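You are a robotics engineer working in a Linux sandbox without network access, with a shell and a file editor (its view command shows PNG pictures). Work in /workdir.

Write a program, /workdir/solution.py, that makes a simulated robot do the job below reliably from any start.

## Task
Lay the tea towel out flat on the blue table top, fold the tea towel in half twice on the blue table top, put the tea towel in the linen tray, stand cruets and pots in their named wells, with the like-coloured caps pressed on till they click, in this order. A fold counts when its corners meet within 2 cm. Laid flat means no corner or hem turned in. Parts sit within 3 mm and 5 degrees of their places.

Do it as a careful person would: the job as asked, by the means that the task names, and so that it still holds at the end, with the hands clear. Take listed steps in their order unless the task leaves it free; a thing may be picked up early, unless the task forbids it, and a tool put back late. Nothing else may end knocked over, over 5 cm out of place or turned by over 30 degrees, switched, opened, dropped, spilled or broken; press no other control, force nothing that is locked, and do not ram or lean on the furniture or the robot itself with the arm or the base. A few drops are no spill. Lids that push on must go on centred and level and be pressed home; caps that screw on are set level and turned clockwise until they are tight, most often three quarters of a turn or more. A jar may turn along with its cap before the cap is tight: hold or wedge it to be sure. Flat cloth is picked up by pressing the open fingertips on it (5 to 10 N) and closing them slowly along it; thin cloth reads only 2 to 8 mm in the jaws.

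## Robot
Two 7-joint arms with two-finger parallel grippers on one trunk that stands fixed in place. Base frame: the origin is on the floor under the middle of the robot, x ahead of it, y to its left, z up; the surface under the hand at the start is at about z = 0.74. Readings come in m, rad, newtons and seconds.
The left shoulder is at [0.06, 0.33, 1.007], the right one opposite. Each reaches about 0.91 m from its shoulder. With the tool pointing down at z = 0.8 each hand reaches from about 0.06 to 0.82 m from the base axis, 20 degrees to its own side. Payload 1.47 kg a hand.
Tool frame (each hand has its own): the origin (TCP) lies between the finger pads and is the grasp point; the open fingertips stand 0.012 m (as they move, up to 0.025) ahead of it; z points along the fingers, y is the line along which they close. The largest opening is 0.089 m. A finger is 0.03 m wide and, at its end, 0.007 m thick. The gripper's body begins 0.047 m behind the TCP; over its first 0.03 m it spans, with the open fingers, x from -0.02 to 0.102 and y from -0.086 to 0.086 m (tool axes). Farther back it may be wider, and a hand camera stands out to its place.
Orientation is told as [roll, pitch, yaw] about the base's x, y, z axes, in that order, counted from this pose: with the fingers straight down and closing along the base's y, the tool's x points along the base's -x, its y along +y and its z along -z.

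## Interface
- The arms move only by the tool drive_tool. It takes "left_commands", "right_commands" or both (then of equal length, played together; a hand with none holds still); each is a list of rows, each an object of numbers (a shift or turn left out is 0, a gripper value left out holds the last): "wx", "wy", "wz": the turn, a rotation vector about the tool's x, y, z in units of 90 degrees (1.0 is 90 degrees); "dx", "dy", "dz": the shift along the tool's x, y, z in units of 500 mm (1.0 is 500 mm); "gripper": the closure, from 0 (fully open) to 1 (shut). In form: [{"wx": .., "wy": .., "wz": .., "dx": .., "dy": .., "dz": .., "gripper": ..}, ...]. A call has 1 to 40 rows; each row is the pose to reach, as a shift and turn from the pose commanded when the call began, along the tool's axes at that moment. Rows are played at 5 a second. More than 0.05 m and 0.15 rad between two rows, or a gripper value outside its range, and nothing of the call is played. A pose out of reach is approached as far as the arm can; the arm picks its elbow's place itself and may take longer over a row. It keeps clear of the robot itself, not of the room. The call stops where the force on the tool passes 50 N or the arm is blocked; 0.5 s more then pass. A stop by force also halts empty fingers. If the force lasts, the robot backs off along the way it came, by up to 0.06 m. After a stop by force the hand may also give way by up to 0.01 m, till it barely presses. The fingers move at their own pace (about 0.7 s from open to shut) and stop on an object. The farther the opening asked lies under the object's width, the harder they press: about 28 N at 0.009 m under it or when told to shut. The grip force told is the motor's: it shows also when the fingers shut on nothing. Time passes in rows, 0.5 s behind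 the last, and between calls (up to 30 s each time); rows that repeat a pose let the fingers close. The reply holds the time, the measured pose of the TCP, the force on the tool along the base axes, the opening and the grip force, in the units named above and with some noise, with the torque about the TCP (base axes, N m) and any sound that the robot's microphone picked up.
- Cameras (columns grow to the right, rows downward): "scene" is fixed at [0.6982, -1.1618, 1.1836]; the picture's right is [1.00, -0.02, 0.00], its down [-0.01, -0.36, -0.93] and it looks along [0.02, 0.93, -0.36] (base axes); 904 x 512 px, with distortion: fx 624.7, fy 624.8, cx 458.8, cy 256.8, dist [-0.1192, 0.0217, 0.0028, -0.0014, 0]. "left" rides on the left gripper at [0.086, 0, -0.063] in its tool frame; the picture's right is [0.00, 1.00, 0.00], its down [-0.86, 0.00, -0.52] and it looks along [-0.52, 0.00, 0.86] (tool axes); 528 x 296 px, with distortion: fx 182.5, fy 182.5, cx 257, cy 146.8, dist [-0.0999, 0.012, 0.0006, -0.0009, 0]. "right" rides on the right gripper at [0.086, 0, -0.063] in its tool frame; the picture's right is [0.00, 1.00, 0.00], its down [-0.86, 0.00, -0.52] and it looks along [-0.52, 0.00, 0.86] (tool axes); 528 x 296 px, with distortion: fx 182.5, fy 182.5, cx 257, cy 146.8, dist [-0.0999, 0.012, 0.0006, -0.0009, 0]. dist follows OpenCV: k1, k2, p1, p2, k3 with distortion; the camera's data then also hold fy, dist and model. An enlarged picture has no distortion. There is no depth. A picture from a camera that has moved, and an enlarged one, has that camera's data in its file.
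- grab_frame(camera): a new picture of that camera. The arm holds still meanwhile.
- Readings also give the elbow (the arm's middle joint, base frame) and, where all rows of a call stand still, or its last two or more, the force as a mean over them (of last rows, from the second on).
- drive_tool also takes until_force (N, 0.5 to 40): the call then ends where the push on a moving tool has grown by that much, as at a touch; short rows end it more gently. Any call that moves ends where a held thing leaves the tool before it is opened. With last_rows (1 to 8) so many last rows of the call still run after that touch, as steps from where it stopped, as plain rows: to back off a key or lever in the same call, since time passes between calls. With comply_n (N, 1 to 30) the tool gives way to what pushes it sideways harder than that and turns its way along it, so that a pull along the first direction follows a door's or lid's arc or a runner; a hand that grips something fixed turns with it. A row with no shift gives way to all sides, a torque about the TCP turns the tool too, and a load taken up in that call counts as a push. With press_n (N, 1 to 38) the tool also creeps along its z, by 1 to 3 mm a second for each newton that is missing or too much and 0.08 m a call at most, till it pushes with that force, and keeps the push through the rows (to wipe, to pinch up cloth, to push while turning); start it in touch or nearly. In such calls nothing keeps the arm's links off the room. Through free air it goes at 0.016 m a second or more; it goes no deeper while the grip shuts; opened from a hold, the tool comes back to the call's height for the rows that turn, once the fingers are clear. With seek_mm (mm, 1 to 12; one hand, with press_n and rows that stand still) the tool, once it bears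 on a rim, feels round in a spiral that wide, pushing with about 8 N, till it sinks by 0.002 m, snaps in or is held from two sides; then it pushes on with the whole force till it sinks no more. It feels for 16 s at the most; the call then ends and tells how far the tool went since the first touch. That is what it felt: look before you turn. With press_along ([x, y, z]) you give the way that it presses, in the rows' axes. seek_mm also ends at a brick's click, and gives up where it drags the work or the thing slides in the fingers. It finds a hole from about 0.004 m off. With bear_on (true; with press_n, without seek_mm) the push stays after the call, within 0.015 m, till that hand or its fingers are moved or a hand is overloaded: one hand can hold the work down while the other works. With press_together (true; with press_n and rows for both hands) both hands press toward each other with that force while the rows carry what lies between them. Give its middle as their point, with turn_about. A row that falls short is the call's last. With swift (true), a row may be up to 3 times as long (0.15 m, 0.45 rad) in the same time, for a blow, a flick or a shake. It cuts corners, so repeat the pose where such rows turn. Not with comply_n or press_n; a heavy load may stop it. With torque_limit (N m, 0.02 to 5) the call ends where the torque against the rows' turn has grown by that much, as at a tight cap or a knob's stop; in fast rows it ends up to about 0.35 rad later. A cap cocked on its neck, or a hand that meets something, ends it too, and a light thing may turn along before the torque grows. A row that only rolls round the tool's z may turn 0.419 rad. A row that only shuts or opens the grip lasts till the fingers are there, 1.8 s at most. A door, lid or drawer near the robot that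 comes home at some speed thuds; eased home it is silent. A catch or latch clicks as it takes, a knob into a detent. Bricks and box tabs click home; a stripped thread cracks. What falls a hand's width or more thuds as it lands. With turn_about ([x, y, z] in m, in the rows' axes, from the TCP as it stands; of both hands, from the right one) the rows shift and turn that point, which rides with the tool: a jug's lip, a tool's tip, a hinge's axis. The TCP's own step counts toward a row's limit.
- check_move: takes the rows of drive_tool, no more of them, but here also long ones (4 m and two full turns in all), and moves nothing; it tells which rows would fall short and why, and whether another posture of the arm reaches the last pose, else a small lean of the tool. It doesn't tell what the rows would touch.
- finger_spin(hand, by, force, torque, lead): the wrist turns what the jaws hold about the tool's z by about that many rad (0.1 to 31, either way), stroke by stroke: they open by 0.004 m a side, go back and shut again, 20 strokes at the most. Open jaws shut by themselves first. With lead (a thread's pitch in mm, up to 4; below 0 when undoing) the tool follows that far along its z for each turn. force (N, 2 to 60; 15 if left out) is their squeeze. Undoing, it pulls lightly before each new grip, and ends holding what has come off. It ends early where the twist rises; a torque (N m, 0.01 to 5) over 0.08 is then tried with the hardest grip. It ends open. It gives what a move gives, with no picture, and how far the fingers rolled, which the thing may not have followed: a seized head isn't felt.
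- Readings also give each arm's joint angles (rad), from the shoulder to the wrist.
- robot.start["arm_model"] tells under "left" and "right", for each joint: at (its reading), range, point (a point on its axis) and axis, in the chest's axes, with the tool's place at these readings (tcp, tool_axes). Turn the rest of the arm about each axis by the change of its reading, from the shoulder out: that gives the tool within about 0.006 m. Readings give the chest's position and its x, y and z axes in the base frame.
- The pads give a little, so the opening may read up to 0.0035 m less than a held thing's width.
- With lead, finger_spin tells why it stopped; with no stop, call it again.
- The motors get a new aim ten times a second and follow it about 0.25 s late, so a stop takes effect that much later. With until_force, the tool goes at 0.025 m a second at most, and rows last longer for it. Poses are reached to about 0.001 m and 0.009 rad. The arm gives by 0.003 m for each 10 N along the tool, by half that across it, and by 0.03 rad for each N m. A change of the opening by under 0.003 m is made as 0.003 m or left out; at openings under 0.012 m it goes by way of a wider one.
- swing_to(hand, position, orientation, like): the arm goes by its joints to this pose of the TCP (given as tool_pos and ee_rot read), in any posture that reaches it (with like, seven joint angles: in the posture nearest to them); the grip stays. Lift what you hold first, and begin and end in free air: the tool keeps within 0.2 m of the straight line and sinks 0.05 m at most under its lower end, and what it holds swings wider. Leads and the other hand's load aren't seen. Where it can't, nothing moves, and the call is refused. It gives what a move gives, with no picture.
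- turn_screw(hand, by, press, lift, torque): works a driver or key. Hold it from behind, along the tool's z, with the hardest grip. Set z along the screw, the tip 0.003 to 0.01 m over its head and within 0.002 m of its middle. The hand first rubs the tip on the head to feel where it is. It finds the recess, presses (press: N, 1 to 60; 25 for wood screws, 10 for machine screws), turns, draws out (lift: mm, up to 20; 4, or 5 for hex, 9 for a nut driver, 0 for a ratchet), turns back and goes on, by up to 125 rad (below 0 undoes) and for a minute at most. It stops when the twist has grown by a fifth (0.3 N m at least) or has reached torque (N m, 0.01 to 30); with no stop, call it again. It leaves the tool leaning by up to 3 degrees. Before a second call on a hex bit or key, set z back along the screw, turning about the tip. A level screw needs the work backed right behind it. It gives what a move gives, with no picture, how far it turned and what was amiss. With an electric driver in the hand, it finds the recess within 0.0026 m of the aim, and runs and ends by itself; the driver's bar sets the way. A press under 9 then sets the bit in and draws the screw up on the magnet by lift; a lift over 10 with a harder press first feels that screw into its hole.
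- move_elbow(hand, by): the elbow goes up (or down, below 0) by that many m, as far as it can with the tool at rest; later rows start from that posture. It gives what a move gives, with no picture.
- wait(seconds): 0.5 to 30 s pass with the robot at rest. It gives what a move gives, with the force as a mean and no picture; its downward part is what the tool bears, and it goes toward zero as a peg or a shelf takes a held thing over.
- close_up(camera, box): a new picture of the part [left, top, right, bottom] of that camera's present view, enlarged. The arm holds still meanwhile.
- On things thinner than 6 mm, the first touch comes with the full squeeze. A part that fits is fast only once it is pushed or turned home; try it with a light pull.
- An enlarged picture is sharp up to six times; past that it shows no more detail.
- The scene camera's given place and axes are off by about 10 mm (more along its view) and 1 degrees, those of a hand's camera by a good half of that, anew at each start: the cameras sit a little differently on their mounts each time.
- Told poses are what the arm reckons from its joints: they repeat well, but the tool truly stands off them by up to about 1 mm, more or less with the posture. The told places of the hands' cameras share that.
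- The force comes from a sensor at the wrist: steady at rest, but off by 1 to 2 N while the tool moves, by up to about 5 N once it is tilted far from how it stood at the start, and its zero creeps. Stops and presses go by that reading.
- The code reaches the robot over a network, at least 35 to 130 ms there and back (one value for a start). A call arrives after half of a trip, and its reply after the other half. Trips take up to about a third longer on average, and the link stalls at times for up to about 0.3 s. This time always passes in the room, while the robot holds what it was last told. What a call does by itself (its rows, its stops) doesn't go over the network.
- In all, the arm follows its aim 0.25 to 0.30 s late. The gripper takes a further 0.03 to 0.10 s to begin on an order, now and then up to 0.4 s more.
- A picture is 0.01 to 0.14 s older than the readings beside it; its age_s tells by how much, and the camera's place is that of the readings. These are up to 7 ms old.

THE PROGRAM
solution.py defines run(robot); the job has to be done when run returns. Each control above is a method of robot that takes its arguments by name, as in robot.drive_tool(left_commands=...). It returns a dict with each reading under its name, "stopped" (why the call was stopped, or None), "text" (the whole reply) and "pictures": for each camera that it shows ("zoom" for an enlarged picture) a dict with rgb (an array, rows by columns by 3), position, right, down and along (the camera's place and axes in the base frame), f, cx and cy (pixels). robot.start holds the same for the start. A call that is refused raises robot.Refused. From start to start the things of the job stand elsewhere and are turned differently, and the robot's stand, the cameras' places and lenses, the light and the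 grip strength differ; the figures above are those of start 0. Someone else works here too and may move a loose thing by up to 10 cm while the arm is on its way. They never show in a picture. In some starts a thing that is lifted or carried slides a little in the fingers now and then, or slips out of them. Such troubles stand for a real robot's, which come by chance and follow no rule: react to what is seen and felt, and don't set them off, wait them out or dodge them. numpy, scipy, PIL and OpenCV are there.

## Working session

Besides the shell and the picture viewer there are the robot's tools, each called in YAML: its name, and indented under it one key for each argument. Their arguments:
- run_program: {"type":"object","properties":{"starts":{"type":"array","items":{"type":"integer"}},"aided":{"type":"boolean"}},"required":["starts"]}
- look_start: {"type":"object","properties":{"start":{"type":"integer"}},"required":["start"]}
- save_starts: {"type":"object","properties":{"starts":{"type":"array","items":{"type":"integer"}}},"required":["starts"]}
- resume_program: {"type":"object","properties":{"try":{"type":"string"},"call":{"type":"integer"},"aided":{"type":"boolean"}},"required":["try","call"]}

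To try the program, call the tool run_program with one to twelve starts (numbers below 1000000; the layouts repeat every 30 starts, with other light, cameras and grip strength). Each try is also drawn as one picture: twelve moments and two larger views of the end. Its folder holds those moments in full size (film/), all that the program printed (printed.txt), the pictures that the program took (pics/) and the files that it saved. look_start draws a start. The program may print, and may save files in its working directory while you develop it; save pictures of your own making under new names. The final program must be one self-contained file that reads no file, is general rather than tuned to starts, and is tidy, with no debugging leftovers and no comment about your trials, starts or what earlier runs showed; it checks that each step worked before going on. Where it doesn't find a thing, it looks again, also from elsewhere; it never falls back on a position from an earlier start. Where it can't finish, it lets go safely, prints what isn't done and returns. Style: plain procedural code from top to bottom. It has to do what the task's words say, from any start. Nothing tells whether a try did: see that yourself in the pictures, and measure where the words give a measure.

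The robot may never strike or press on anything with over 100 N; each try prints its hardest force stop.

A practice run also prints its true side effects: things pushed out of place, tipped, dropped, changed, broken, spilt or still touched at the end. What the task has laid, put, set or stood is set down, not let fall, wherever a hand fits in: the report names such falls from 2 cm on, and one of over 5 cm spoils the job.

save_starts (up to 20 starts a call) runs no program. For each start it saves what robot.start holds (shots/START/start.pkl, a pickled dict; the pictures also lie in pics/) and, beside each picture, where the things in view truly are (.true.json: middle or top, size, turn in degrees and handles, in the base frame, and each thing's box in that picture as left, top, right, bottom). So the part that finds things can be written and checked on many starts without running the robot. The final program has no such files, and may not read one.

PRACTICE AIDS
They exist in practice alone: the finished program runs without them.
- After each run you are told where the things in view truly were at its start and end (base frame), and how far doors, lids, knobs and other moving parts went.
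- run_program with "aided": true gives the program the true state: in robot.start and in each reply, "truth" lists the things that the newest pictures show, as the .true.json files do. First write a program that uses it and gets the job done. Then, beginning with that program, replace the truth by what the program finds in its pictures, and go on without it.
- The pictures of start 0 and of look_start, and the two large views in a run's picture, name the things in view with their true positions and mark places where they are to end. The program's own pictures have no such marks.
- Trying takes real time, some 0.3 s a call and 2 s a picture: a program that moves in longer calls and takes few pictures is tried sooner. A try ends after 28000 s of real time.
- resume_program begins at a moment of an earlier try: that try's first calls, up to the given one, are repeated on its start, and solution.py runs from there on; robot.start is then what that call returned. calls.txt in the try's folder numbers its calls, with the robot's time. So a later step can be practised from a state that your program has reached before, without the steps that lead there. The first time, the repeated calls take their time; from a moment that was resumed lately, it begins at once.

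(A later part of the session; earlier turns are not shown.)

```bash
cd /workdir && cat src/40_cloth.py
```

```text
# ---------------------------------------------------------------- the towel: seeing it

TOWEL_LENGTH, TOWEL_WIDTH = 0.477, 0.317
CLOTH_CELL = 0.0015


def bay(along, across, height=0.0):
    """A point of the place kept for the towel, counted from the middle of its near hem."""
    return spot(state["bay"], along, across, height)


def in_bay(points):
    return local(points, state["bay"])


def towel_outline(picture, centre, radius):
    """The outline of the red and cream cloth on the table, as points in their order round it."""
    colours, seen, grid = flatten(picture, tints(picture), centre, radius, CLOTH_CELL, 0.002)
    red, blue, light = np.moveaxis(colours, -1, 0)
    cloth = seen & (red - blue > 0.25) & (red > 0.1) & (blue < -0.1) & (blue > -0.36 - 0.1 * np.maximum(red - 0.5, 0))
    cloth &= (light > -0.75) | (red > 0.3)
    cloth &= on_table(grid, 0.002) & (clear_of(grid, state["stand"], STAND_SIZE) > 0.004)
    checks = cloth & (red > 0.65)
    labels, count = ndimage.label(tidy(cloth, 2))
    shares = ndimage.sum(checks, labels, range(1, count + 1))
    if count == 0 or shares.max() < 100:
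        raise Trouble("the towel is not in view")
    mask = (labels == 1 + np.argmax(shares)).astype(np.uint8)
    contour = max(cv2.findContours(mask, cv2.RETR_EXTERNAL, cv2.CHAIN_APPROX_NONE)[0], key=len)[:, 0]
    show(picture, centre, radius, contour)  #dev
    return grid[contour[:, 1], contour[:, 0]]


def see_towel(hand, centre, radius, height, azimuth=None):
    fly({hand: view_pose(hand, centre, height, azimuth)})
    return towel_outline(enlargement(hand, ring(centre, radius)), centre, radius + 0.1)


def corner_toward(outline, azimuth):
    """The outline's farthest point in a direction, the way it points, and its flaw, which is under 1 for a flat, square corner."""
    index = int(np.argmax(outline @ heading(azimuth)))
    tip, sides = outline[index], []
    for way in (1, -1):
        walk = np.roll(outline, -index, axis=0)[::way]
        reach = np.linalg.norm(walk - tip, axis=1)
        sides.append(walk[np.argmax(reach > min(0.012, reach.max() / 4)):np.argmax(reach >= min(0.06, reach.max())) + 1])
    ways = np.array([unit(side[-1] - side[0]) for side in sides])
    normals = ways[:, ::-1] * [-1, 1]
    offsets = [side @ normal for side, normal in zip(sides, normals)]
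    apex = np.linalg.lstsq(normals, [offset.mean() for offset in offsets], rcond=None)[0]
    flaw = max(abs(ways[0] @ ways[1] + 0.02) / 0.13, max(map(np.ptp, offsets)) / 0.0045,
               np.linalg.norm(outline - apex, axis=1).min() / 0.0065)
    print("CORNER", tip, round(bearing(-ways.sum(axis=0))), round(math.degrees(math.acos(np.clip(ways[0] @ ways[1], -1, 1)))), round(1000 * max(map(np.ptp, offsets)), 1), round(1000 * np.linalg.norm(outline - apex, axis=1).min(), 1), round(flaw, 2))  #dev
    return tip, bearing(-ways.sum(axis=0)), flaw


def quad_of(outline):
    """Near left, near right, far right and far left corner of the straight sides that best fit an outline."""
    yaw = state["bay"][1] + wrap(cv2.minAreaRect(outline.astype(np.float32))[2] - state["bay"][1], 90)
    rough = [outline[np.argmax(outline @ heading(yaw + angle))] for angle in (135, -135, -45, 45)]
    lines = []
    for a, b in zip(rough, np.roll(rough, -1, axis=0)):
        along, off = local(outline, (a, bearing(b - a))).T
        side = outline[(np.abs(along / (distance(a, b) + 1e-6) - 0.5) < 0.45) & (np.abs(off) < 0.04)]
        if len(side) < 20:
            raise Trouble("the towel does not lie square")
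        lines.append(cv2.fitLine(side.astype(np.float32), cv2.DIST_L1, 0, 1e-4, 1e-3).ravel())
    return np.array([one[2:] + one[:2] * np.linalg.lstsq(np.stack([one[:2], -two[:2]], axis=1), two[2:] - one[2:], rcond=None)[0][0]
                     for one, two in zip(np.roll(lines, 1, axis=0), lines)])


def place_of(quad):
    """The middle and heading of a quadrilateral, and its size along and across that heading."""
    along, across = quad[2] + quad[3] - quad[0] - quad[1], quad[0] + quad[3] - quad[1] - quad[2]
    return (quad.mean(axis=0), bearing(along + [across[1], -across[0]])), np.linalg.norm([along, across], axis=1) / 2


def confirm(outline, size, excess, slack, failure):
    """Make sure that an outline is no more than `excess` larger than a rectangle of this size, and within `slack` of it all round."""
    place, measured = place_of(quad_of(outline))
    if (measured[0] > measured[1]) != (size[0] > size[1]):
        place, measured = (place[0], place[1] + 90), measured[::-1]
    gaps = np.linalg.norm(outline[:, None] - rectangle(place[0], size, place[1]), axis=-1).min(axis=0)
    print("FIT", np.round(measured * 1000), np.round(gaps * 1000), np.round(np.percentile(clear_of(outline, place, size), [0, 100]) * 1000)); mismatch()  #dev
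    if np.any(measured > np.array(size) + excess) or max(*gaps, *np.abs(clear_of(outline, place, size))) > slack:
        raise Trouble(failure)


def measure_front(picture, aside):
    """Correct the place of the table's front edge by a picture from overhead."""
    front = state["table"][0][0]
    colours, seen, grid = flatten(picture, tints(picture), (front, aside), 0.25, CLOTH_CELL)
    strip = np.abs(grid[:, 0, 0] - front) < 0.025
    top = (seen & (np.abs(colours[..., 1] - colours[..., 0]) < 0.2) & (colours[..., 2] > -0.5))[strip]
    depths = top.sum(axis=0)[top[:5].all(axis=0) & seen[strip].all(axis=0)]
    if len(depths) > 20:
        state["table"][0][0] = grid[strip, 0, 0].max() - (np.median(depths) - 0.5) * CLOTH_CELL
    print("FRONT", len(depths), state["table"][0][0])  #dev


def look_down_on(centre, radius):
    """The towel's outline from overhead, with the left hand out of the picture."""
    for hand in HANDS:
        rest(hand)
    fly({"right": view_pose("right", centre, 1.4 * radius, 80)}, gap=FULL_GAP)
    picture = enlargement("right", ring(centre, radius))
    DEV.setdefault("shots", []).append(dict(picture, truth=DEV["truth"], tag="top", blue=state["blue"], bay=state["bay"], table=state["table"], mount=state["mount"], n=DEV["n"]))  #dev
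    print("LOOK", np.round(in_bay(np.array(towel()["own_corners"])) * 1000).astype(int).tolist(), towel()["lies_open"])  #dev
    measure_front(picture, centre[1])
    return towel_outline(picture, centre, radius + 0.1)


# ---------------------------------------------------------------- the towel: handling it

def holds_cloth(hand):
    return 0.0009 < gap_of(hand) < 0.02


def check_holds(*hands):
    for hand in hands:
        if not holds_cloth(hand):
            raise Trouble(f"the {hand} hand has lost the towel")


def squeeze(hands, gap, lift=0.0):
    """Ask for an opening, in rows that stir the hand a little so that they do not wait for the fingers."""
    play({hand: [(raised(pose_of(hand), lift + 0.0001 * (1 + i % 2)), gap if i or not lift else None) for i in range(4)]
          for hand in hands})


def touch_pose(hand, point, azimuth, height=0.0):
    """The pose with both fingertips equally high over a point of the table or the tray."""
    pose = tip_pose(hand, above(point, floor_at(point) + height), azimuth, level=True)
    return raised(pose, 0.015 * abs(pose[1][2, 0]))


def pinch(grasps, gap, force):
    """Gather the cloth between the fingertips, each hand at its (point, azimuth); gives the hands that missed."""
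    if not all(on_table(point, 0.01) for point, _ in grasps.values()):
        raise Trouble("the towel is not on the table")
    fly({hand: touch_pose(hand, *grasp, 0.05) for hand, grasp in grasps.items()}, gap=gap)
    poses = {hand: touch_pose(hand, *grasp, 0.003) for hand, grasp in grasps.items()}
    travel({hand: [pose] for hand, pose in poses.items()}, step=0.025)
    shares = [0] * 3 + list(np.linspace(0, 1, round(gap / 0.005) + 1)[1:]) + [1] * 2
    for _ in range(3):
        reply = play({hand: [((np.append(position[:2], pose_of(hand)[0][2]) + 0.0001 * (1 + i % 2) * axes[:, 0], axes),
                              gap + share * (0.002 - gap)) for i, share in enumerate(shares)] for hand, (position, axes) in poses.items()},
                     press_n=force, press_along=unit(-sum(axes[2] * [1, 0, 1] for _, axes in poses.values())).tolist())
        if not reply["stopped"]:
            break
        shares = [share for share in shares if share == 1 or gap + share * (0.002 - gap) < min(map(gap_of, grasps))]
    print("TORQUE", [(state["reading"][hand + "_ft_torque"], np.round((pose_of(hand)[0] - poses[hand][0]) * 1000, 1)) for hand in grasps])  #dev
    squeeze(list(grasps), 0.0, 0.003)
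    set_gap(list(grasps), 0.0)
    return [hand for hand in grasps if not holds_cloth(hand)]


def let_go(hands, height=SAFE_HEIGHT):
    set_gap(hands, 0.05)
    rise(hands, height)


def open_ahead(hands, drift, gap):
    """Let go while drifting on, so that the finger on the cloth's side does not push it back."""
    play({hand: [((pose_of(hand)[0] + share * np.append(drift, 0), pose_of(hand)[1]), gap) for share in (0.01, 0.3, 0.6, 0.8, 1)]
          for hand in hands})
    rise(hands, 0.2)


def corner_grasp(hand, corner, gap):
    """The point and azimuth for taking a corner with the jaws closing along one of its hems."""
    azimuth = wrap(corner[1] - 45 * SIDE[hand])
    point = corner[0] - 0.018 * heading(azimuth) - (0.005 + gap / 2) * heading(azimuth + 90 * SIDE[hand])
    return point, azimuth if abs(azimuth) < 140 else wrap(azimuth + 180)


def within_reach(hand, corner):
    pose = touch_pose(hand, *corner_grasp(hand, corner, 0.05))
    return not too_far(hand, pose, 0.62) and room_for(pose[0] + hand_points(0.05) @ pose[1].T, []) > 0.002


def pinch_corners(corners, gap=0.04):
    """Take hold of a corner with each of these hands; gives the hands that missed."""
    missed = pinch({hand: corner_grasp(hand, corner, gap) for hand, corner in corners.items()}, gap, 5)
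    if missed:
        let_go(missed)
    return missed


def take_corner(hand, centre, azimuths, gap, flaw=np.inf):
    """Take the first corner in reach of those that lie farthest in these directions; false if its flaw is too great."""
    for attempt in range(4):
        outline = see_towel(hand, centre, 0.22, 0.34)
        corner = max((corner_toward(outline, azimuth) for azimuth in azimuths), key=lambda corner: within_reach(hand, corner))
        if corner[2] > flaw:
            return False
        if not pinch_corners({hand: corner}, gap + 0.006 * attempt):
            return True
        centre = corner[0]
    raise Trouble("the towel's corner could not be pinched")


def pull_taut(longest):
    """Move the hands apart till the cloth between them pulls; gives its length, or 0 where a hand has lost it."""
    line = tip_of("left") - tip_of("right")
    slack = longest - np.linalg.norm(line)
    if slack > 0:
        travel({hand: [(pose_of(hand)[0] + SIDE[hand] * unit(line) * slack / 2, pose_of(hand)[1])] for hand in HANDS}, until_force=2.0)
    print("span", np.linalg.norm(tip_of("left") - tip_of("right")), [gap_of(hand) for hand in HANDS])  #dev
    return np.linalg.norm(tip_of("left") - tip_of("right")) * all(map(holds_cloth, HANDS))


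def trail(span, stations, azimuths=None, place=None, **options):
    """Lead both hands, `span` apart across the bay, through stations (along, height)."""
    carry({hand: [(spot(place or state["bay"], along, SIDE[hand] * span / 2, height), azimuths[hand] if azimuths else azimuth_of(hand))
                  for along, height in stations] for hand in HANDS}, **options)
    check_holds(*HANDS)


def along_bay(ahead):
    """How far along the bay its middle line is this far ahead of the robot."""
    return (ahead - state["bay"][0][0]) / heading(state["bay"][1])[0]


def hook(hand):
    """Where the hand holds the towel up for the other one."""
    return np.array([0.52, 0.09 * SIDE[hand], 1.52])


def pointing(toward, tilt):
    """Tool axes with the fingers raised toward an azimuth and the camera underneath."""
    return lean(tilt, toward) @ attitude(toward + 180)


def side_view(hand, point, offset):
    """The pose from which the camera looks level at a point, from `offset` degrees off the arm's own direction."""
    toward = -90 * SIDE[hand]
    axes = pointing(toward + offset / 2, 90 - CAMERA_PITCH)
    return point - 0.28 * np.append(heading(toward + offset), 0) - axes @ CAMERA_IN_TOOL, axes


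def hanging_cloth(picture):
    """Where a level view shows the towel's stripes against the walls, and where their dark red crossings."""
    colours = log_colours(picture["rgb"])
    colours -= np.median(colours[90:190, 140:380].reshape(-1, 3), axis=0)
    red, blue = colours[..., 0], colours[..., 1]
    reddish = (red > 0.07) & (blue > -0.07 - 0.1 * red) & (blue < 0.2)
    stripes = tidy(reddish & (red + 0.7 * blue > 0.13), 1)
    labels, count = ndimage.label(cv2.dilate(stripes.astype(np.uint8), disc(5)))
    stripes &= ndimage.maximum(np.indices(labels.shape)[0], labels, range(count + 1))[labels] > 140
    stripes = ndimage.binary_dilation(stripes, iterations=14, mask=reddish & (red + 0.7 * blue > 0.08))
    return cv2.dilate(cv2.morphologyEx(stripes.astype(np.uint8), cv2.MORPH_CLOSE, disc(12)), disc(2)), stripes & (red > 0.55)


def lowest_point(pictures, plumb):
    """The lowest point near a plumb line that is cloth in all the pictures, or None.

    A pale corner hardly shows against the wall, so it is taken to reach a little lower than its stripes."""
    steps = np.arange(-0.15, 0.151, 0.004)
    points = np.stack(np.meshgrid(plumb[0] + steps, plumb[1] + steps, np.arange(0.9, 1.36, 0.004)), axis=-1).reshape(-1, 3)
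    masks = [hanging_cloth(picture) for picture in pictures]
    for picture, (cloth, _) in zip(pictures, masks):
        pixels = np.round(project(picture, points)).astype(int)
        seen = np.all((pixels >= 0) & (pixels < cloth.shape[::-1]), axis=1)
        points = points[seen][cloth[pixels[seen, 1], pixels[seen, 0]] > 0]
    if len(points) < 50:
        return None
    low = np.sort(points[:, 2])[3]
    tip = np.append(np.median(points[points[:, 2] < low + 0.015, :2], axis=0), low)
    for picture, (_, crossings) in zip(pictures, masks):
        if np.any(np.linalg.norm(np.argwhere(crossings)[:, ::-1] - project(picture, tip), axis=1) < 6):
            return tip
    return tip - [0, 0, 0.016]


def find_lowest_corner(holder):
    """Look at the hanging towel from the side, lower it to a handy height and look again."""
    hand, plumb = OTHER[holder], hook(holder)

    def look(point, offsets):
        pictures = []
        for offset in offsets:
            travel({hand: [side_view(hand, point, offset * SIDE[hand])]})
            pictures.append(snapshot(hand))
        DEV.setdefault("shots", []).extend(dict(p, truth=DEV["truth"], plumb=plumb) for p in pictures)  #dev
        return lowest_point(pictures, plumb)

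    corner = look(np.append(plumb[:2], 1.14), (-32, 16))
    corner = np.append(plumb[:2], 1.3) if corner is None else corner
    if corner[2] > 1.05:
        carry({holder: [(plumb - [0, 0, corner[2] - 1.02], azimuth_of(holder))]})
    corner = look(np.array([np.clip(corner[0], 0.47, 0.54), np.clip(corner[1], plumb[1] - 0.03, plumb[1] + 0.03), 1.035]), (18, -7, -33))
    if corner is None or corner[2] > tip_of(holder)[2] - 0.17:
        raise Trouble("the towel does not hang free")
    true = min(next(t for t in DEV["truth"] if t["name"] == "tea towel")["own_corners"], key=lambda c: c[2])  #dev
    print("LOW", corner - true, "true", np.array(true) - plumb)  #dev
    return corner


def take_lowest_corner(holder, depth):
    """Hang the towel from one hand and take this much of its lowest corner with the other; gives the length between them, or 0."""
    taker = OTHER[holder]
    spin = {hand: 90 * SIDE[hand] for hand in HANDS}
    carry({holder: [(above(tip_of(holder), max(0.2, tip_of(holder)[2] - TABLE_Z)), azimuth_of(holder)), (hook(holder), spin[holder])],
           taker: [(np.array([0.45, 0.28 * SIDE[taker], 1.15]), spin[taker])]})
    check_holds(holder)
    corner = find_lowest_corner(holder)
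    axes = pointing(-spin[taker], 85)
    grasp = corner + depth * UP
    travel({taker: [(grasp - 0.11 * axes[:, 2], axes), (grasp, axes)]}, gap=FULL_GAP)
    squeeze([taker], 0.0042)
    set_gap([taker], 0)
    if not holds_cloth(taker):
        set_gap([taker], FULL_GAP)
        travel({taker: [(grasp - 0.11 * axes[:, 2], axes)]})
        return 0.0
    length = np.linalg.norm(tip_of("left") - tip_of("right"))
    travel({hand: [tip_pose(hand, bay(0.15, SIDE[hand] * (length - 0.01) / 2, 0.45), spin[hand])] for hand in HANDS})
    return pull_taut(0.62)


def hang_from(holder, span):
    """Leave the towel hanging from just one of the hands."""
    loose = OTHER[holder]
    if span:
        carry({holder: [(hook(holder), 90 * SIDE[holder])],
               loose: [(hook(holder) + [0, 0.45 * span * SIDE[loose], -0.7 * span], 90 * SIDE[loose])]})
    set_gap([loose], FULL_GAP)


def take_opposite_corners(holder, keep=False):
    """Take the lowest corner, and pass the towel on by it unless the holder is to keep it, till a diagonal is held."""
    misses = 0
    for _ in range(5):
        span = take_lowest_corner(holder, 0.016 + 0.008 * misses)
        if span > (0.48 if keep else 0.51):
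            return span
        misses = 0 if span else misses + 1
        if holds_cloth(OTHER[holder]) and not keep:
            holder = OTHER[holder]
        check_holds(holder)
        hang_from(holder, span)
    raise Trouble("the towel's opposite corners were not found")


def take_free_corners(span):
    """Lay the two corners that hang from a held diagonal on the table, and take these in turn; gives the hands that hold."""
    trail(span - 0.025, [(0.0, 0.33), (0.2, 0.17), (0.3, 0.11)], step=0.035)
    trail(0.3, [(0.35, 0.04)])
    let_go(HANDS, 0.2)
    outline = see_towel("right", bay(0.15, 0), 0.26, 0.38, 0)
    corners = {hand: corner_toward(outline, state["bay"][1] + 150 * SIDE[hand]) for hand in HANDS}
    corners = {hand: corner for hand, corner in corners.items() if corner[2] < 1.6 and abs(wrap(corner[1] - 170 * SIDE[hand])) < 45}
    if len(corners) == 2 and corners["left"][0][1] - corners["right"][0][1] < 0.17:
        del corners["left" if state["bay"][0][1] > 0 else "right"]
    missed = pinch_corners(corners) if corners else []
    return [hand for hand in corners if hand not in missed]


def take_short_side(holders):
    """From a diagonal with a cleanly held end, lay the free corners down and take that end's neighbour with the other hand."""
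    yaw = state["bay"][1]
    keeper = max(holders, key=lambda hand: -SIDE[hand] * state["bay"][0][1])
    changer, side = OTHER[keeper], SIDE[keeper]
    for attempt in range(3):
        azimuths = {hand: yaw + (45 if hand in holders else 90) * SIDE[hand] for hand in HANDS}
        span = 0.0
        if len(holders) == 2:
            trail(0.44, [(0.15, 0.45)], azimuths)
            span = pull_taut(0.6)
            if span < 0.48:
                hang_from(keeper, span)
        if span < 0.48:
            span = take_opposite_corners(keeper, keep=True)
        trail(span - 0.025, [(0.38, 0.33), (0.18, 0.17), (0.08, 0.11)], azimuths, step=0.035)
        carry({changer: [(bay(0.12, -0.16 * side, 0.04), azimuths[changer])]})
        let_go([changer], 0.2)
        if take_corner(changer, bay(0.24, 0.08 * side), [yaw + 30 * side], 0.04, 1.8 + 0.5 * attempt):
            return
        holders = [keeper]
    raise Trouble("the towel's next corner does not lie free")


def lay_out():
    """Hang the towel by its short side before the table and draw it over the edge into the bay."""
    azimuths = {hand: state["bay"][1] for hand in HANDS}
    trail(0.21, [(0.1, 0.52)], azimuths)
    span = pull_taut(0.32) - 0.006
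    if not 0.19 < span < 0.29:
        raise Trouble("the hands do not hold a short side of the towel")
    edge = along_bay(state["table"][0][0])
    trail(span, [(edge - 0.06, 0.52), (edge - 0.06, 0.36)], azimuths)
    trail(span, [(0.15, 0.2), (0.37, 0.06), (0.425, 0.035)], azimuths, step=0.03)
    trail(span - 0.03, [(0.435, 0.014)], azimuths, step=0.008)
    trail(span, [(0.44, 0.013)], azimuths, step=0.008)
    open_ahead(HANDS, 0.025 * heading(state["bay"][1]), 0.05)


def put_down():
    """Lay whatever the hands hold of the towel in the bay, and clear them away."""
    holders = [hand for hand in HANDS if holds_cloth(hand)]
    for hand in HANDS:
        if hand not in holders:
            set_gap([hand], FULL_GAP)
            rest(hand)
    if holders:
        apart = 0.11 * (len(holders) - 1)
        stations = (0.1, 0.56), (min(0.33, along_bay(0.7)), 0.04)
        carry({hand: [(above(tip_of(hand), max(0.3, tip_of(hand)[2] - TABLE_Z)), azimuth_of(hand))]
               + [(bay(along, apart * SIDE[hand], height), azimuth_of(hand)) for along, height in stations]
               for hand in holders})
        let_go(holders)
    for hand in holders:
        rest(hand)


def find_towel():
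    """The towel's outline, wherever on the table or in the tray it lies."""
    for hand, centre in (("right", bay(0.2, 0)), ("left", state["tray"][0] - [0, 0.1]), ("right", bay(0.2, -0.25))):
        rest(OTHER[hand])
        try:
            return see_towel(hand, centre, 0.3, 0.45)
        except Trouble:
            continue
    raise Trouble("the towel is not to be seen")


def draw_into_bay(outline):
    """Pinch the towel well inside its outline and clear of the tray's rim, and lay it in the bay."""
    points = table_points(0.01, 0.03)
    depths = [cv2.pointPolygonTest(outline.astype(np.float32), tuple(point), True) for point in points]
    point = points[np.argmax(np.minimum(depths, np.abs(clear_of(points, state["tray"], TRAY_SIZE)) - 0.04))]
    hand = "left" if point[1] > 0 else "right"
    rest(OTHER[hand])
    pinch({hand: (point, 0)}, 0.05, 8)
    put_down()


def regain_towel():
    """Lay the towel down, and bring it back if it lies far out, over an edge or against something; gives its outline."""
    put_down()
    for _ in range(4):
        outline = find_towel()
        room = min(clear_of(outline, state["tray"], TRAY_SIZE).min(), clear_of(outline, state["stand"], STAND_SIZE).min() - 0.007)
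        if on_table(outline, 0.012).all() and room > 0 and outline[:, 0].min() < 0.62:
            break
        draw_into_bay(outline)
    return outline


def spread_towel(hand, outline):
    """Take the towel as it lies and lay it out in the bay."""
    rest(OTHER[hand])
    take_corner(hand, outline.mean(axis=0), [azimuth * SIDE[hand] for azimuth in (120, 150, 180, 90)], 0.05)
    holders = take_free_corners(take_opposite_corners(hand))
    if not holders:
        raise Trouble("no corner of the towel lies free")
    take_short_side(holders)
    lay_out()
```

```bash
cd /workdir && cat src/20_see.py src/35_survey.py src/60_run.py src/80_dev.py src/94_probe.py; cat build.py
```

```text
# ---------------------------------------------------------------- seeing

def camera_of(picture, mount=None):
    """The place and axes of a picture's camera, corrected by how it sits on its mount."""
    mount = state["mount"][picture["hand"]] if mount is None else mount
    axes = np.stack([picture["right"], picture["down"], picture["along"]], axis=1)
    return picture["position"] + axes @ mount[:3], axes @ Rotation.from_rotvec(mount[3:]).as_matrix()


def project(picture, points):
    origin, axes = camera_of(picture)
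    local = (points - origin) @ axes
    depth = np.maximum(local[..., 2], 1e-3)
    x, y = local[..., 0] / depth, local[..., 1] / depth
    if "dist" in picture:
        k1, k2, p1, p2 = picture["dist"][:4]
        r2 = np.minimum(x * x + y * y, 5.0)
        radial = 1 + k1 * r2 + k2 * r2 * r2
        x, y = (x * radial + 2 * p1 * x * y + p2 * (r2 + 2 * x * x),
                y * radial + p1 * (r2 + 2 * y * y) + 2 * p2 * x * y)
    return np.stack([picture["f"] * x + picture["cx"], picture.get("fy", picture["f"]) * y + picture["cy"]], axis=-1)


def snapshot(hand):
    return dict(state["robot"].grab_frame(camera=hand)["pictures"][hand], hand=hand, gap=gap_of(hand))


def enlargement(hand, points):
    """A picture of just the part of the hand camera's view that holds these points."""
    position, axes = pose_of(hand)
    pitch = math.radians(CAMERA_PITCH)
    lens = dict(state["lens"][hand], hand=hand, position=position + axes @ CAMERA_IN_TOOL, right=axes[:, 1],
                down=axes @ [-math.cos(pitch), 0, -math.sin(pitch)], along=axes @ [-math.sin(pitch), 0, math.cos(pitch)])
    pixels = project(lens, np.asarray(points))
    size = np.array(lens["rgb"].shape[1::-1])
    low = np.clip(pixels.min(axis=0), 0, size - 40)
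    high = np.clip(pixels.max(axis=0), low + 40, size)
    box = [int(value) for value in (*low, *high)]
    return dict(state["robot"].close_up(camera=hand, box=box)["pictures"]["zoom"], hand=hand, gap=gap_of(hand))


def ring(centre, radius, height=0.0):
    return np.array([above(centre[:2] + radius * way, height) for way in CIRCLE])


def view_pose(hand, point, height, azimuth=None):
    """A pose from which the camera sees the point from this height, from as nearly overhead as the arm can."""
    radial = outward(hand, point)
    azimuth = radial if azimuth is None else azimuth
    for back in sorted(np.arange(-0.2, 0.45, 0.01), key=abs):
        axes = lean(math.degrees(math.atan2(back, height)), radial) @ attitude(azimuth, CAMERA_PITCH - 13)
        pose = (above(np.asarray(point)[:2] - back * heading(radial), height) - axes @ CAMERA_IN_TOOL, axes)
        if not too_far(hand, pose) and not too_near(hand, pose):
            return pose
    raise Trouble("no view of that place is in reach")


def log_colours(rgb):
    """Redness, blueness and lightness, on scales on which the light's colour is a mere offset."""
    logs = np.log(cv2.GaussianBlur(rgb.astype(np.float32), (0, 0), 0.8) + 4)
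    return np.stack([logs[..., 0] - logs[..., 1], logs[..., 2] - logs[..., 1], logs.mean(axis=2)], axis=-1)


def table_colour(picture):
    """The colour of the blue top, which is the bluest large thing in a wide view."""
    colours = log_colours(picture["rgb"]).reshape(-1, 3)
    colours = colours[colours[:, 2] > np.median(colours[:, 2]) - 0.3]
    blueness = colours[:, 1] - colours[:, 0]
    return np.median(colours[blueness > np.percentile(blueness, 90) - 0.12], axis=0)


def tints(picture):
    return log_colours(picture["rgb"]) - state["blue"][picture["hand"]]


def sample(picture, image, points):
    """An image's values at points in space, and which of them are in view and not behind the fingers."""
    pixels = project(picture, points).astype(np.float32)
    seen = np.all((pixels >= 1) & (pixels <= np.array(image.shape[1::-1]) - 2), axis=-1)
    sideways, down = np.moveaxis((pixels - [picture["cx"], picture["cy"]]) / picture["f"], -1, 0)
    seen &= (down < 0.21) | ((down < 0.65) & (np.abs(sideways) < 4 * picture["gap"] - 0.02))
    flat = np.resize(pixels, (pixels[..., 0].size // 1000 + 1, 1000, 2))
    values = cv2.remap(image, flat, None, cv2.INTER_LINEAR).reshape(-1, *image.shape[2:])
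    return values[:seen.size].reshape(*seen.shape, *image.shape[2:]), seen


def flatten(picture, image, centre, radius, cell, height=0.0):
    """Resample an image on a level square grid; gives the values, where they are in view, and the grid's points."""
    steps = np.arange(radius, -radius, -cell)
    grid = np.stack(np.meshgrid(centre[0] + steps, centre[1] + steps, [TABLE_Z + height], indexing="ij"), axis=-1)[:, :, 0]
    return (*sample(picture, image, grid), grid[..., :2])


def disc(radius):
    return cv2.getStructuringElement(cv2.MORPH_ELLIPSE, (2 * radius + 1, 2 * radius + 1))


def tidy(mask, radius):
    """The mask without specks, threads and pinholes."""
    mask = cv2.morphologyEx(mask.astype(np.uint8), cv2.MORPH_CLOSE, disc(1))
    return cv2.morphologyEx(mask, cv2.MORPH_OPEN, disc(radius)) > 0


# ---------------------------------------------------------------- getting to know the table

def search(hand, what, find, pictures=()):
    """Look from one place after another till `find` makes the thing out in the pictures."""
    found = find(pictures) if pictures else None
    for ahead, aside, height, azimuth in ((0.6, 0.33, 0.5, 0), (0.5, 0.42, 0.36, 70), (0.5, 0.15, 0.36, -70), (0.72, 0.3, 0.36, 0)):
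        if found is not None:
            return found
        fly({hand: view_pose(hand, (ahead, min(aside * SIDE[hand], 0.24)), height, azimuth)})
        found = find([snapshot(hand)])
    if found is None:
        raise Trouble(f"the {what} is not to be seen")
    return found


def close_view(hand, name):
    shape, place = SHAPE[name], state["things"][name]
    return enlargement(hand, np.vstack([ring(place, shape["radius"] + 0.025, floor_at(place) + height) for height in (0, shape["height"])]))


def measure(picture, name):
    """The exact place of a thing that stands about where it was last seen, or None."""
    floor = floor_at(state["things"][name])
    rough = find_thing([picture], name, state["things"][name], 0.025, floor=floor)
    return None if rough is None else fit_upright(picture, name, rough, floor)


def sightings(hand, names):
    """The direction, in the camera's axes, to the top of each of these things that the hand can see."""
    for name in names:
        picture = close_view(hand, name)
        place = measure(picture, name)
        DEV.setdefault("shots", []).append(dict(picture, tag="cal " + name, truth=DEV.get("truth")))  #dev
        if place is not None:
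            origin, axes = camera_of(picture)
            yield name, picture, unit((above(place, SHAPE[name]["height"]) - origin) @ axes)


def fit_mounts(seen):
    """Work out how the cameras sit on their mounts, so that all sightings agree on where the things stand."""
    names = list(state["things"])
    start = np.concatenate([np.zeros(12)] + [state["things"][name] for name in names])
    leeway = ([0.008] * 3 + [0.015] * 3) * 2 + [0.05] * 2 * len(names)

    def unpack(values):
        return dict(zip(HANDS, values[:12].reshape(2, 6))), dict(zip(names, values[12:].reshape(-1, 2)))

    def misses(values):
        mounts, places = unpack(values)
        found = [(values - start) / leeway]
        for name, picture, direction in seen:
            origin, axes = camera_of(picture, mounts[picture["hand"]])
            found.append((unit((above(places[name], SHAPE[name]["height"]) - origin) @ axes) - direction) / 0.0015)
        return np.concatenate(found)

    values = start
    for loss in ("soft_l1", "cauchy"):
        values = least_squares(misses, values, loss=loss, x_scale=0.01).x
    print("CAL", len(seen), np.round(np.linalg.norm(misses(values)[len(start):].reshape(-1, 3), axis=1) * 1.5).astype(int).tolist(), np.round(values[:12] * 1000))  #dev
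    state["mount"], state["things"] = unpack(values)


def calibrate():
    """Look at the small things from several sides with each hand, and correct the cameras by that."""
    seen = []
    for hand, count, middle in (("right", 6, (0.45, -0.33)), ("left", 3, (0.45, 0.0))):
        names = sorted(SHAPE, key=lambda name: distance(state["things"][name], middle))[:count]
        centre = np.mean([state["things"][name] for name in names[:count - 1]], axis=0)
        for azimuth, height in ((70, 0.28), (-20, 0.42), (-100, 0.28)):
            fly({hand: view_pose(hand, centre, height, azimuth)})
            seen += sightings(hand, names)
        rest(hand)
    fit_mounts(seen)


def locate_tray(pictures=()):
    centre = search("left", "linen tray", find_tray, pictures)[0]
    fly({"left": view_pose("left", (centre[0] - 0.02, min(centre[1], state["table"][1][1] - 0.27)), 0.45, 0)})
    state["tray"] = search("left", "linen tray", find_tray, [snapshot("left")])


def survey():
    """Find the table, the tray, the stand and the small things."""
    pictures = {hand: [] for hand in HANDS}
    for ahead, height in ((0.62, 0.55), (0.56, 0.32)):
        fly({hand: view_pose(hand, (ahead, aside), height, 0) for hand, aside in (("left", 0.24), ("right", -0.33))})
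        for hand in HANDS:
            pictures[hand].append(snapshot(hand))
    state["lens"] = {hand: pictures[hand][0] for hand in HANDS}
    state["blue"] = {hand: table_colour(pictures[hand][0]) for hand in HANDS}
    state["table"] = find_table(pictures["right"])
    state["tray"] = search("left", "linen tray", find_tray, pictures["left"])
    state["stand"] = search("right", "cruet stand", find_stand, pictures["right"])
    for name in SHAPE:
        state["things"][name] = search("right", name, lambda views: find_thing(views, name), pictures["right"])
    calibrate()
    state["table"] = find_table(pictures["right"])
    state["stand"] = find_stand(pictures["right"]) or state["stand"]
    locate_tray(pictures["left"])




# ---------------------------------------------------------------- the job

def do_job():
    for hand in ("right", "left"):
        rest(hand)
    survey()
    plan_bay()
    outline = find_towel()
    state["heap"] = outline[::4]
    make_room()
    state["heap"] = []
    DEV["cloth"] = 1; print("STATE", repr({k: state[k] for k in ("mount", "bay", "table", "tray", "stand", "blue", "things")}).replace("\n", ""))  #dev
    put_towel_away(outline)
    DEV["cloth"] = 0; print("STAGE items")  #dev
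    state["done"].append("tea towel")
    if DEV["noitems"]: return  #dev
    fill_stand()


def run(robot):
    robot = dev_start(robot)  #dev
    state.update(robot=robot, reading=robot.start, mount={hand: np.zeros(6) for hand in HANDS},
                 things={}, heap=[], wells=None, done=[], taken=None)
    for step in (do_job, put_down):
        try:
            step()
        except Trouble as trouble:
            print(f"Stopped: {trouble}.")
    missing = [name for name in ("tea towel", *SHAPE) if name not in state["done"]]
    print("Not done: " + ", ".join(missing) + "." if missing else "The job is done.")
    dev_end()  #dev
import time, builtins, pickle
DEV = {"t0": time.time(), "n": 0, "log": None, "k": 0}
np.set_printoptions(precision=3, suppress=True, linewidth=200)
def print(*a):
    if DEV["log"] is None: DEV["log"] = open("log.txt", "w")
    builtins.print(*a, file=DEV["log"], flush=True)
IDS = {(0.54, 0.03, 1.03): 0, (0.44, 0.16, 1.02): 1, (0.46, 0.05, 0.99): 2, (0.38, 0.07, 1.06): 3, (0.46, 0.02, 1.06): 4, (0.45, 0.09, 0.99): 5, (0.46, 0.2, 0.99): 6, (0.45, 0.11, 0.99): 7, (0.36, 0.14, 1.09): 8, (0.5, 0.08, 0.98): 9, (0.51, 0.1, 1.03): 10, (0.38, 0.07, 1.09): 11, (0.39, 0.03, 1.08): 12, (0.44, 0.14, 1.06): 13, (0.44, 0.15, 1.02): 14, (0.46, -0.0, 1.01): 15, (0.39, 0.05, 1.06): 16, (0.39, 0.06, 1.07): 17, (0.46, 0.07, 1.03): 18, (0.39, 0.05, 1.08): 19, (0.49, 0.1, 1.01): 20, (0.44, 0.14, 0.99): 21, (0.58, 0.22, 0.99): 22, (0.44, 0.16, 1.03): 23, (0.39, 0.03, 1.05): 24, (0.39, 0.05, 1.09): 25, (0.49, 0.1, 1.04): 26, (0.46, 0.04, 0.99): 27, (0.45, 0.09, 1.03): 28, (0.46, 0.02, 1.05): 29}
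class Spy:
    def __init__(self, robot):
        self.robot = robot; self.start = robot.start; self.Refused = robot.Refused
        DEV["all"] = {t["name"] + "_top" * ("top" in t): t for t in robot.start.get("truth", [])}; DEV["truth"] = list(DEV["all"].values())
        if "left_tool_pos" in robot.start:
            DEV["id"] = min(IDS.items(), key=lambda kv: np.linalg.norm(np.array(kv[0]) - robot.start["left_tool_pos"]))[1]
    def __getattr__(self, name):
        def go(**kw):
            import inspect
            who = [f.function for f in inspect.stack()[1:7] if f.function not in ("call", "play", "travel", "carry", "go", "run", "<module>")][:2]
            r = getattr(self.robot, name)(**kw); DEV["n"] += 1
            o = "%d %s" % (DEV["n"], "<".join(who))
            if "left_tool_pos" in r:
                o += " t%.0f/%.0f" % (r["t"], time.time() - DEV["t0"])
                for h in HANDS:
                    if h + "_commands" in kw or kw.get("hand") == h:
                        o += " %s%s F%s g%.1f/%.0f" % (h[0].upper(), np.round(np.array(r[h + "_tool_pos"]) * 1000).astype(int).tolist(), np.round(r[h + "_force"]).astype(int).tolist(), r[h + "_finger_gap"] * 1000, r[h + "_grip_force"])
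                        if DEV.get("joints") or (h == "left" and r["left_elbow"][1] > 0.36): o += " E%s J%s" % (np.round(np.array(r[h + "_elbow"]) * 1000).astype(int).tolist(), np.round(np.degrees(r[h + "_joint angles"])).astype(int).tolist())
                if r["stopped"]: o += " STOP " + r["stopped"][:90]
                for l in r["text"].split("\n"):
                    if "out of reach" in l or "heard" in l: o += " !!" + l[:170]
                for t in r.get("truth") or []:
                    if t["name"] == "tea towel" and "bay" in state and DEV.get("cloth"):
                        c = np.array(t["own_corners"]); c = np.c_[in_bay(c), c[:, 2] - TABLE_Z]
                        o += " C%s o%.2f" % (np.round(c * 1000).astype(int).tolist(), t["lies_open"])
                print(o.replace(", ", ","))
            if r.get("truth"):
                DEV["all"].update({t["name"] + "_top" * ("top" in t): t for t in r["truth"]}); DEV["truth"] = list(DEV["all"].values())
            return r
        return go
def peek(at=None, w=200):
    if "scene" not in state["robot"].start["pictures"]: return state["robot"].grab_frame(camera="scene")
    pic = dict(state["robot"].start["pictures"]["scene"], hand="scene"); state["mount"]["scene"] = np.zeros(6)
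    u = project(pic, above(bay(0.2, 0) if at is None else at, 0))
    x, y = int(np.clip(u[0] - w, 0, 903 - 2 * w)), int(np.clip(u[1] - w * 0.9, 0, 511 - w * 1.13))
    state["robot"].close_up(camera="scene", box=[x, y, x + 2 * w, int(y + w * 1.13)])
def show(picture, centre, radius, contour):
    im = flatten(picture, picture["rgb"], centre, radius, CLOTH_CELL, 0.002)[0][..., ::-1].copy()
    im[contour[:, 1], contour[:, 0]] = (0, 255, 0)
    for t in DEV.get("truth", []):
        if t["name"] == "tea towel":
            for i, c in enumerate(t["own_corners"]):
                p = (int((centre[1] + radius - c[1]) / CLOTH_CELL), int((centre[0] + radius - c[0]) / CLOTH_CELL))
                cv2.circle(im, p, 3, (0, 255, 255), 1); cv2.putText(im, str(i), p, 0, 0.5, (0, 255, 255))
    cv2.imwrite("o%03d.png" % DEV["n"], im)
def miss(name, place):
    t = DEV["all"].get(name.replace(" cap", " cruet cap"))
    return None if t is None else np.round((place[:2] - np.array(t["centre"][:2])) * 1000, 1)
def report(tag):
    print("TRUTH", tag, " ".join("%s%s/%s" % (n[:3], np.round(np.array(t["centre"]) * 1000).astype(int).tolist(), t.get("tilt")) for n, t in DEV["all"].items() if "cruet" in n or "pot" in n).replace(", ", ","))
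def towel():
    return next(t for t in DEV["truth"] if t["name"] == "tea towel")
def mismatch():
    c = np.array(towel()["own_corners"])[:, :2]
    print("MATCH", [np.round((in_bay(c[i]) - in_bay(c[j])) * 1000).astype(int).tolist() for i, j in ((0, 3), (1, 2))], "max", round(1000 * max(distance(a, b) for a in c for b in c)))
def dev_start(robot):
    robot = Spy(robot); DEV["shots"] = []; DEV["top"] = DEV.get("id", 1) % 4 == 0; DEV["limit"] = 1900
    DEV["across"] = int(DEV["id"] in (7, 13, 15, 17, 19, 26)); DEV["noitems"] = 1
    if DEV["id"] in (13, 14, 18, 26):
        globals().update(OVERHANG=0.019, HEM_HELD=0.024, SCOOP_WAY=[(-0.012, -0.024), (-0.0105, -0.019), (-0.008, -0.012), (-0.005, -0.004), (-0.001, 0.004), (0.004, 0.011), (0.009, 0.017)])
    return robot
def dev_end():
    report("end"); mismatch()
    pickle.dump(DEV.get("shots"), open("shots.pkl", "wb"))
def run(robot):
    state.update(robot=Spy(robot), reading=robot.start, mount={hand: np.zeros(6) for hand in HANDS}, things={}, heap=[], wells=None, done=[], taken=None)
    DEV["joints"] = 1
    g = globals(); g["check_holds"] = lambda *a: 0; g["peek"] = lambda *a: 0
    cases = {7: ((.23, 0), (.28, -.045), (.43, 0)), 3: ((.33, -.115), (.28, -0.06), (.23, -.02))}[DEV["id"]]
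    for front, y in cases:
        print("CASE", front, y)
        state["table"] = (np.array([front, -.5]), np.array([front + .7, .5]))
        try:
            rest("right"); rest("left")
            scoop({hand: y + .077 * SIDE[hand] for hand in HANDS}, 100 * y)
            place = np.array([front + .137, y]), 0
            travel({hand: [hem_pose(hand, spot(place, a, .0765 * SIDE[hand], h), 100 * y, t) for a, h, t in ((-.07, .083, 6), (0, .13, 0), (.135, .12, 0))] for hand in HANDS}, step=0.025)
        except (Trouble, robot.Refused) as e:
            print("TROUBLE", e, [l for l in state["reading"]["text"].split("\n") if "reach" in l])
import sys,re
# usage: build.py [final] parts...
a=sys.argv[1:]; final=a[0]=='final'
if final: a=a[1:]
import glob
t=''.join(open(glob.glob(f'/workdir/src/{p}*.py')[0]).read() for p in a)
if final: t=''.join(l for l in t.splitlines(True) if not l.rstrip().endswith('#dev'))
compile(t,'solution.py','exec'); open('/workdir/solution.py','w').write(t); print(len(t.splitlines()),'lines')
```

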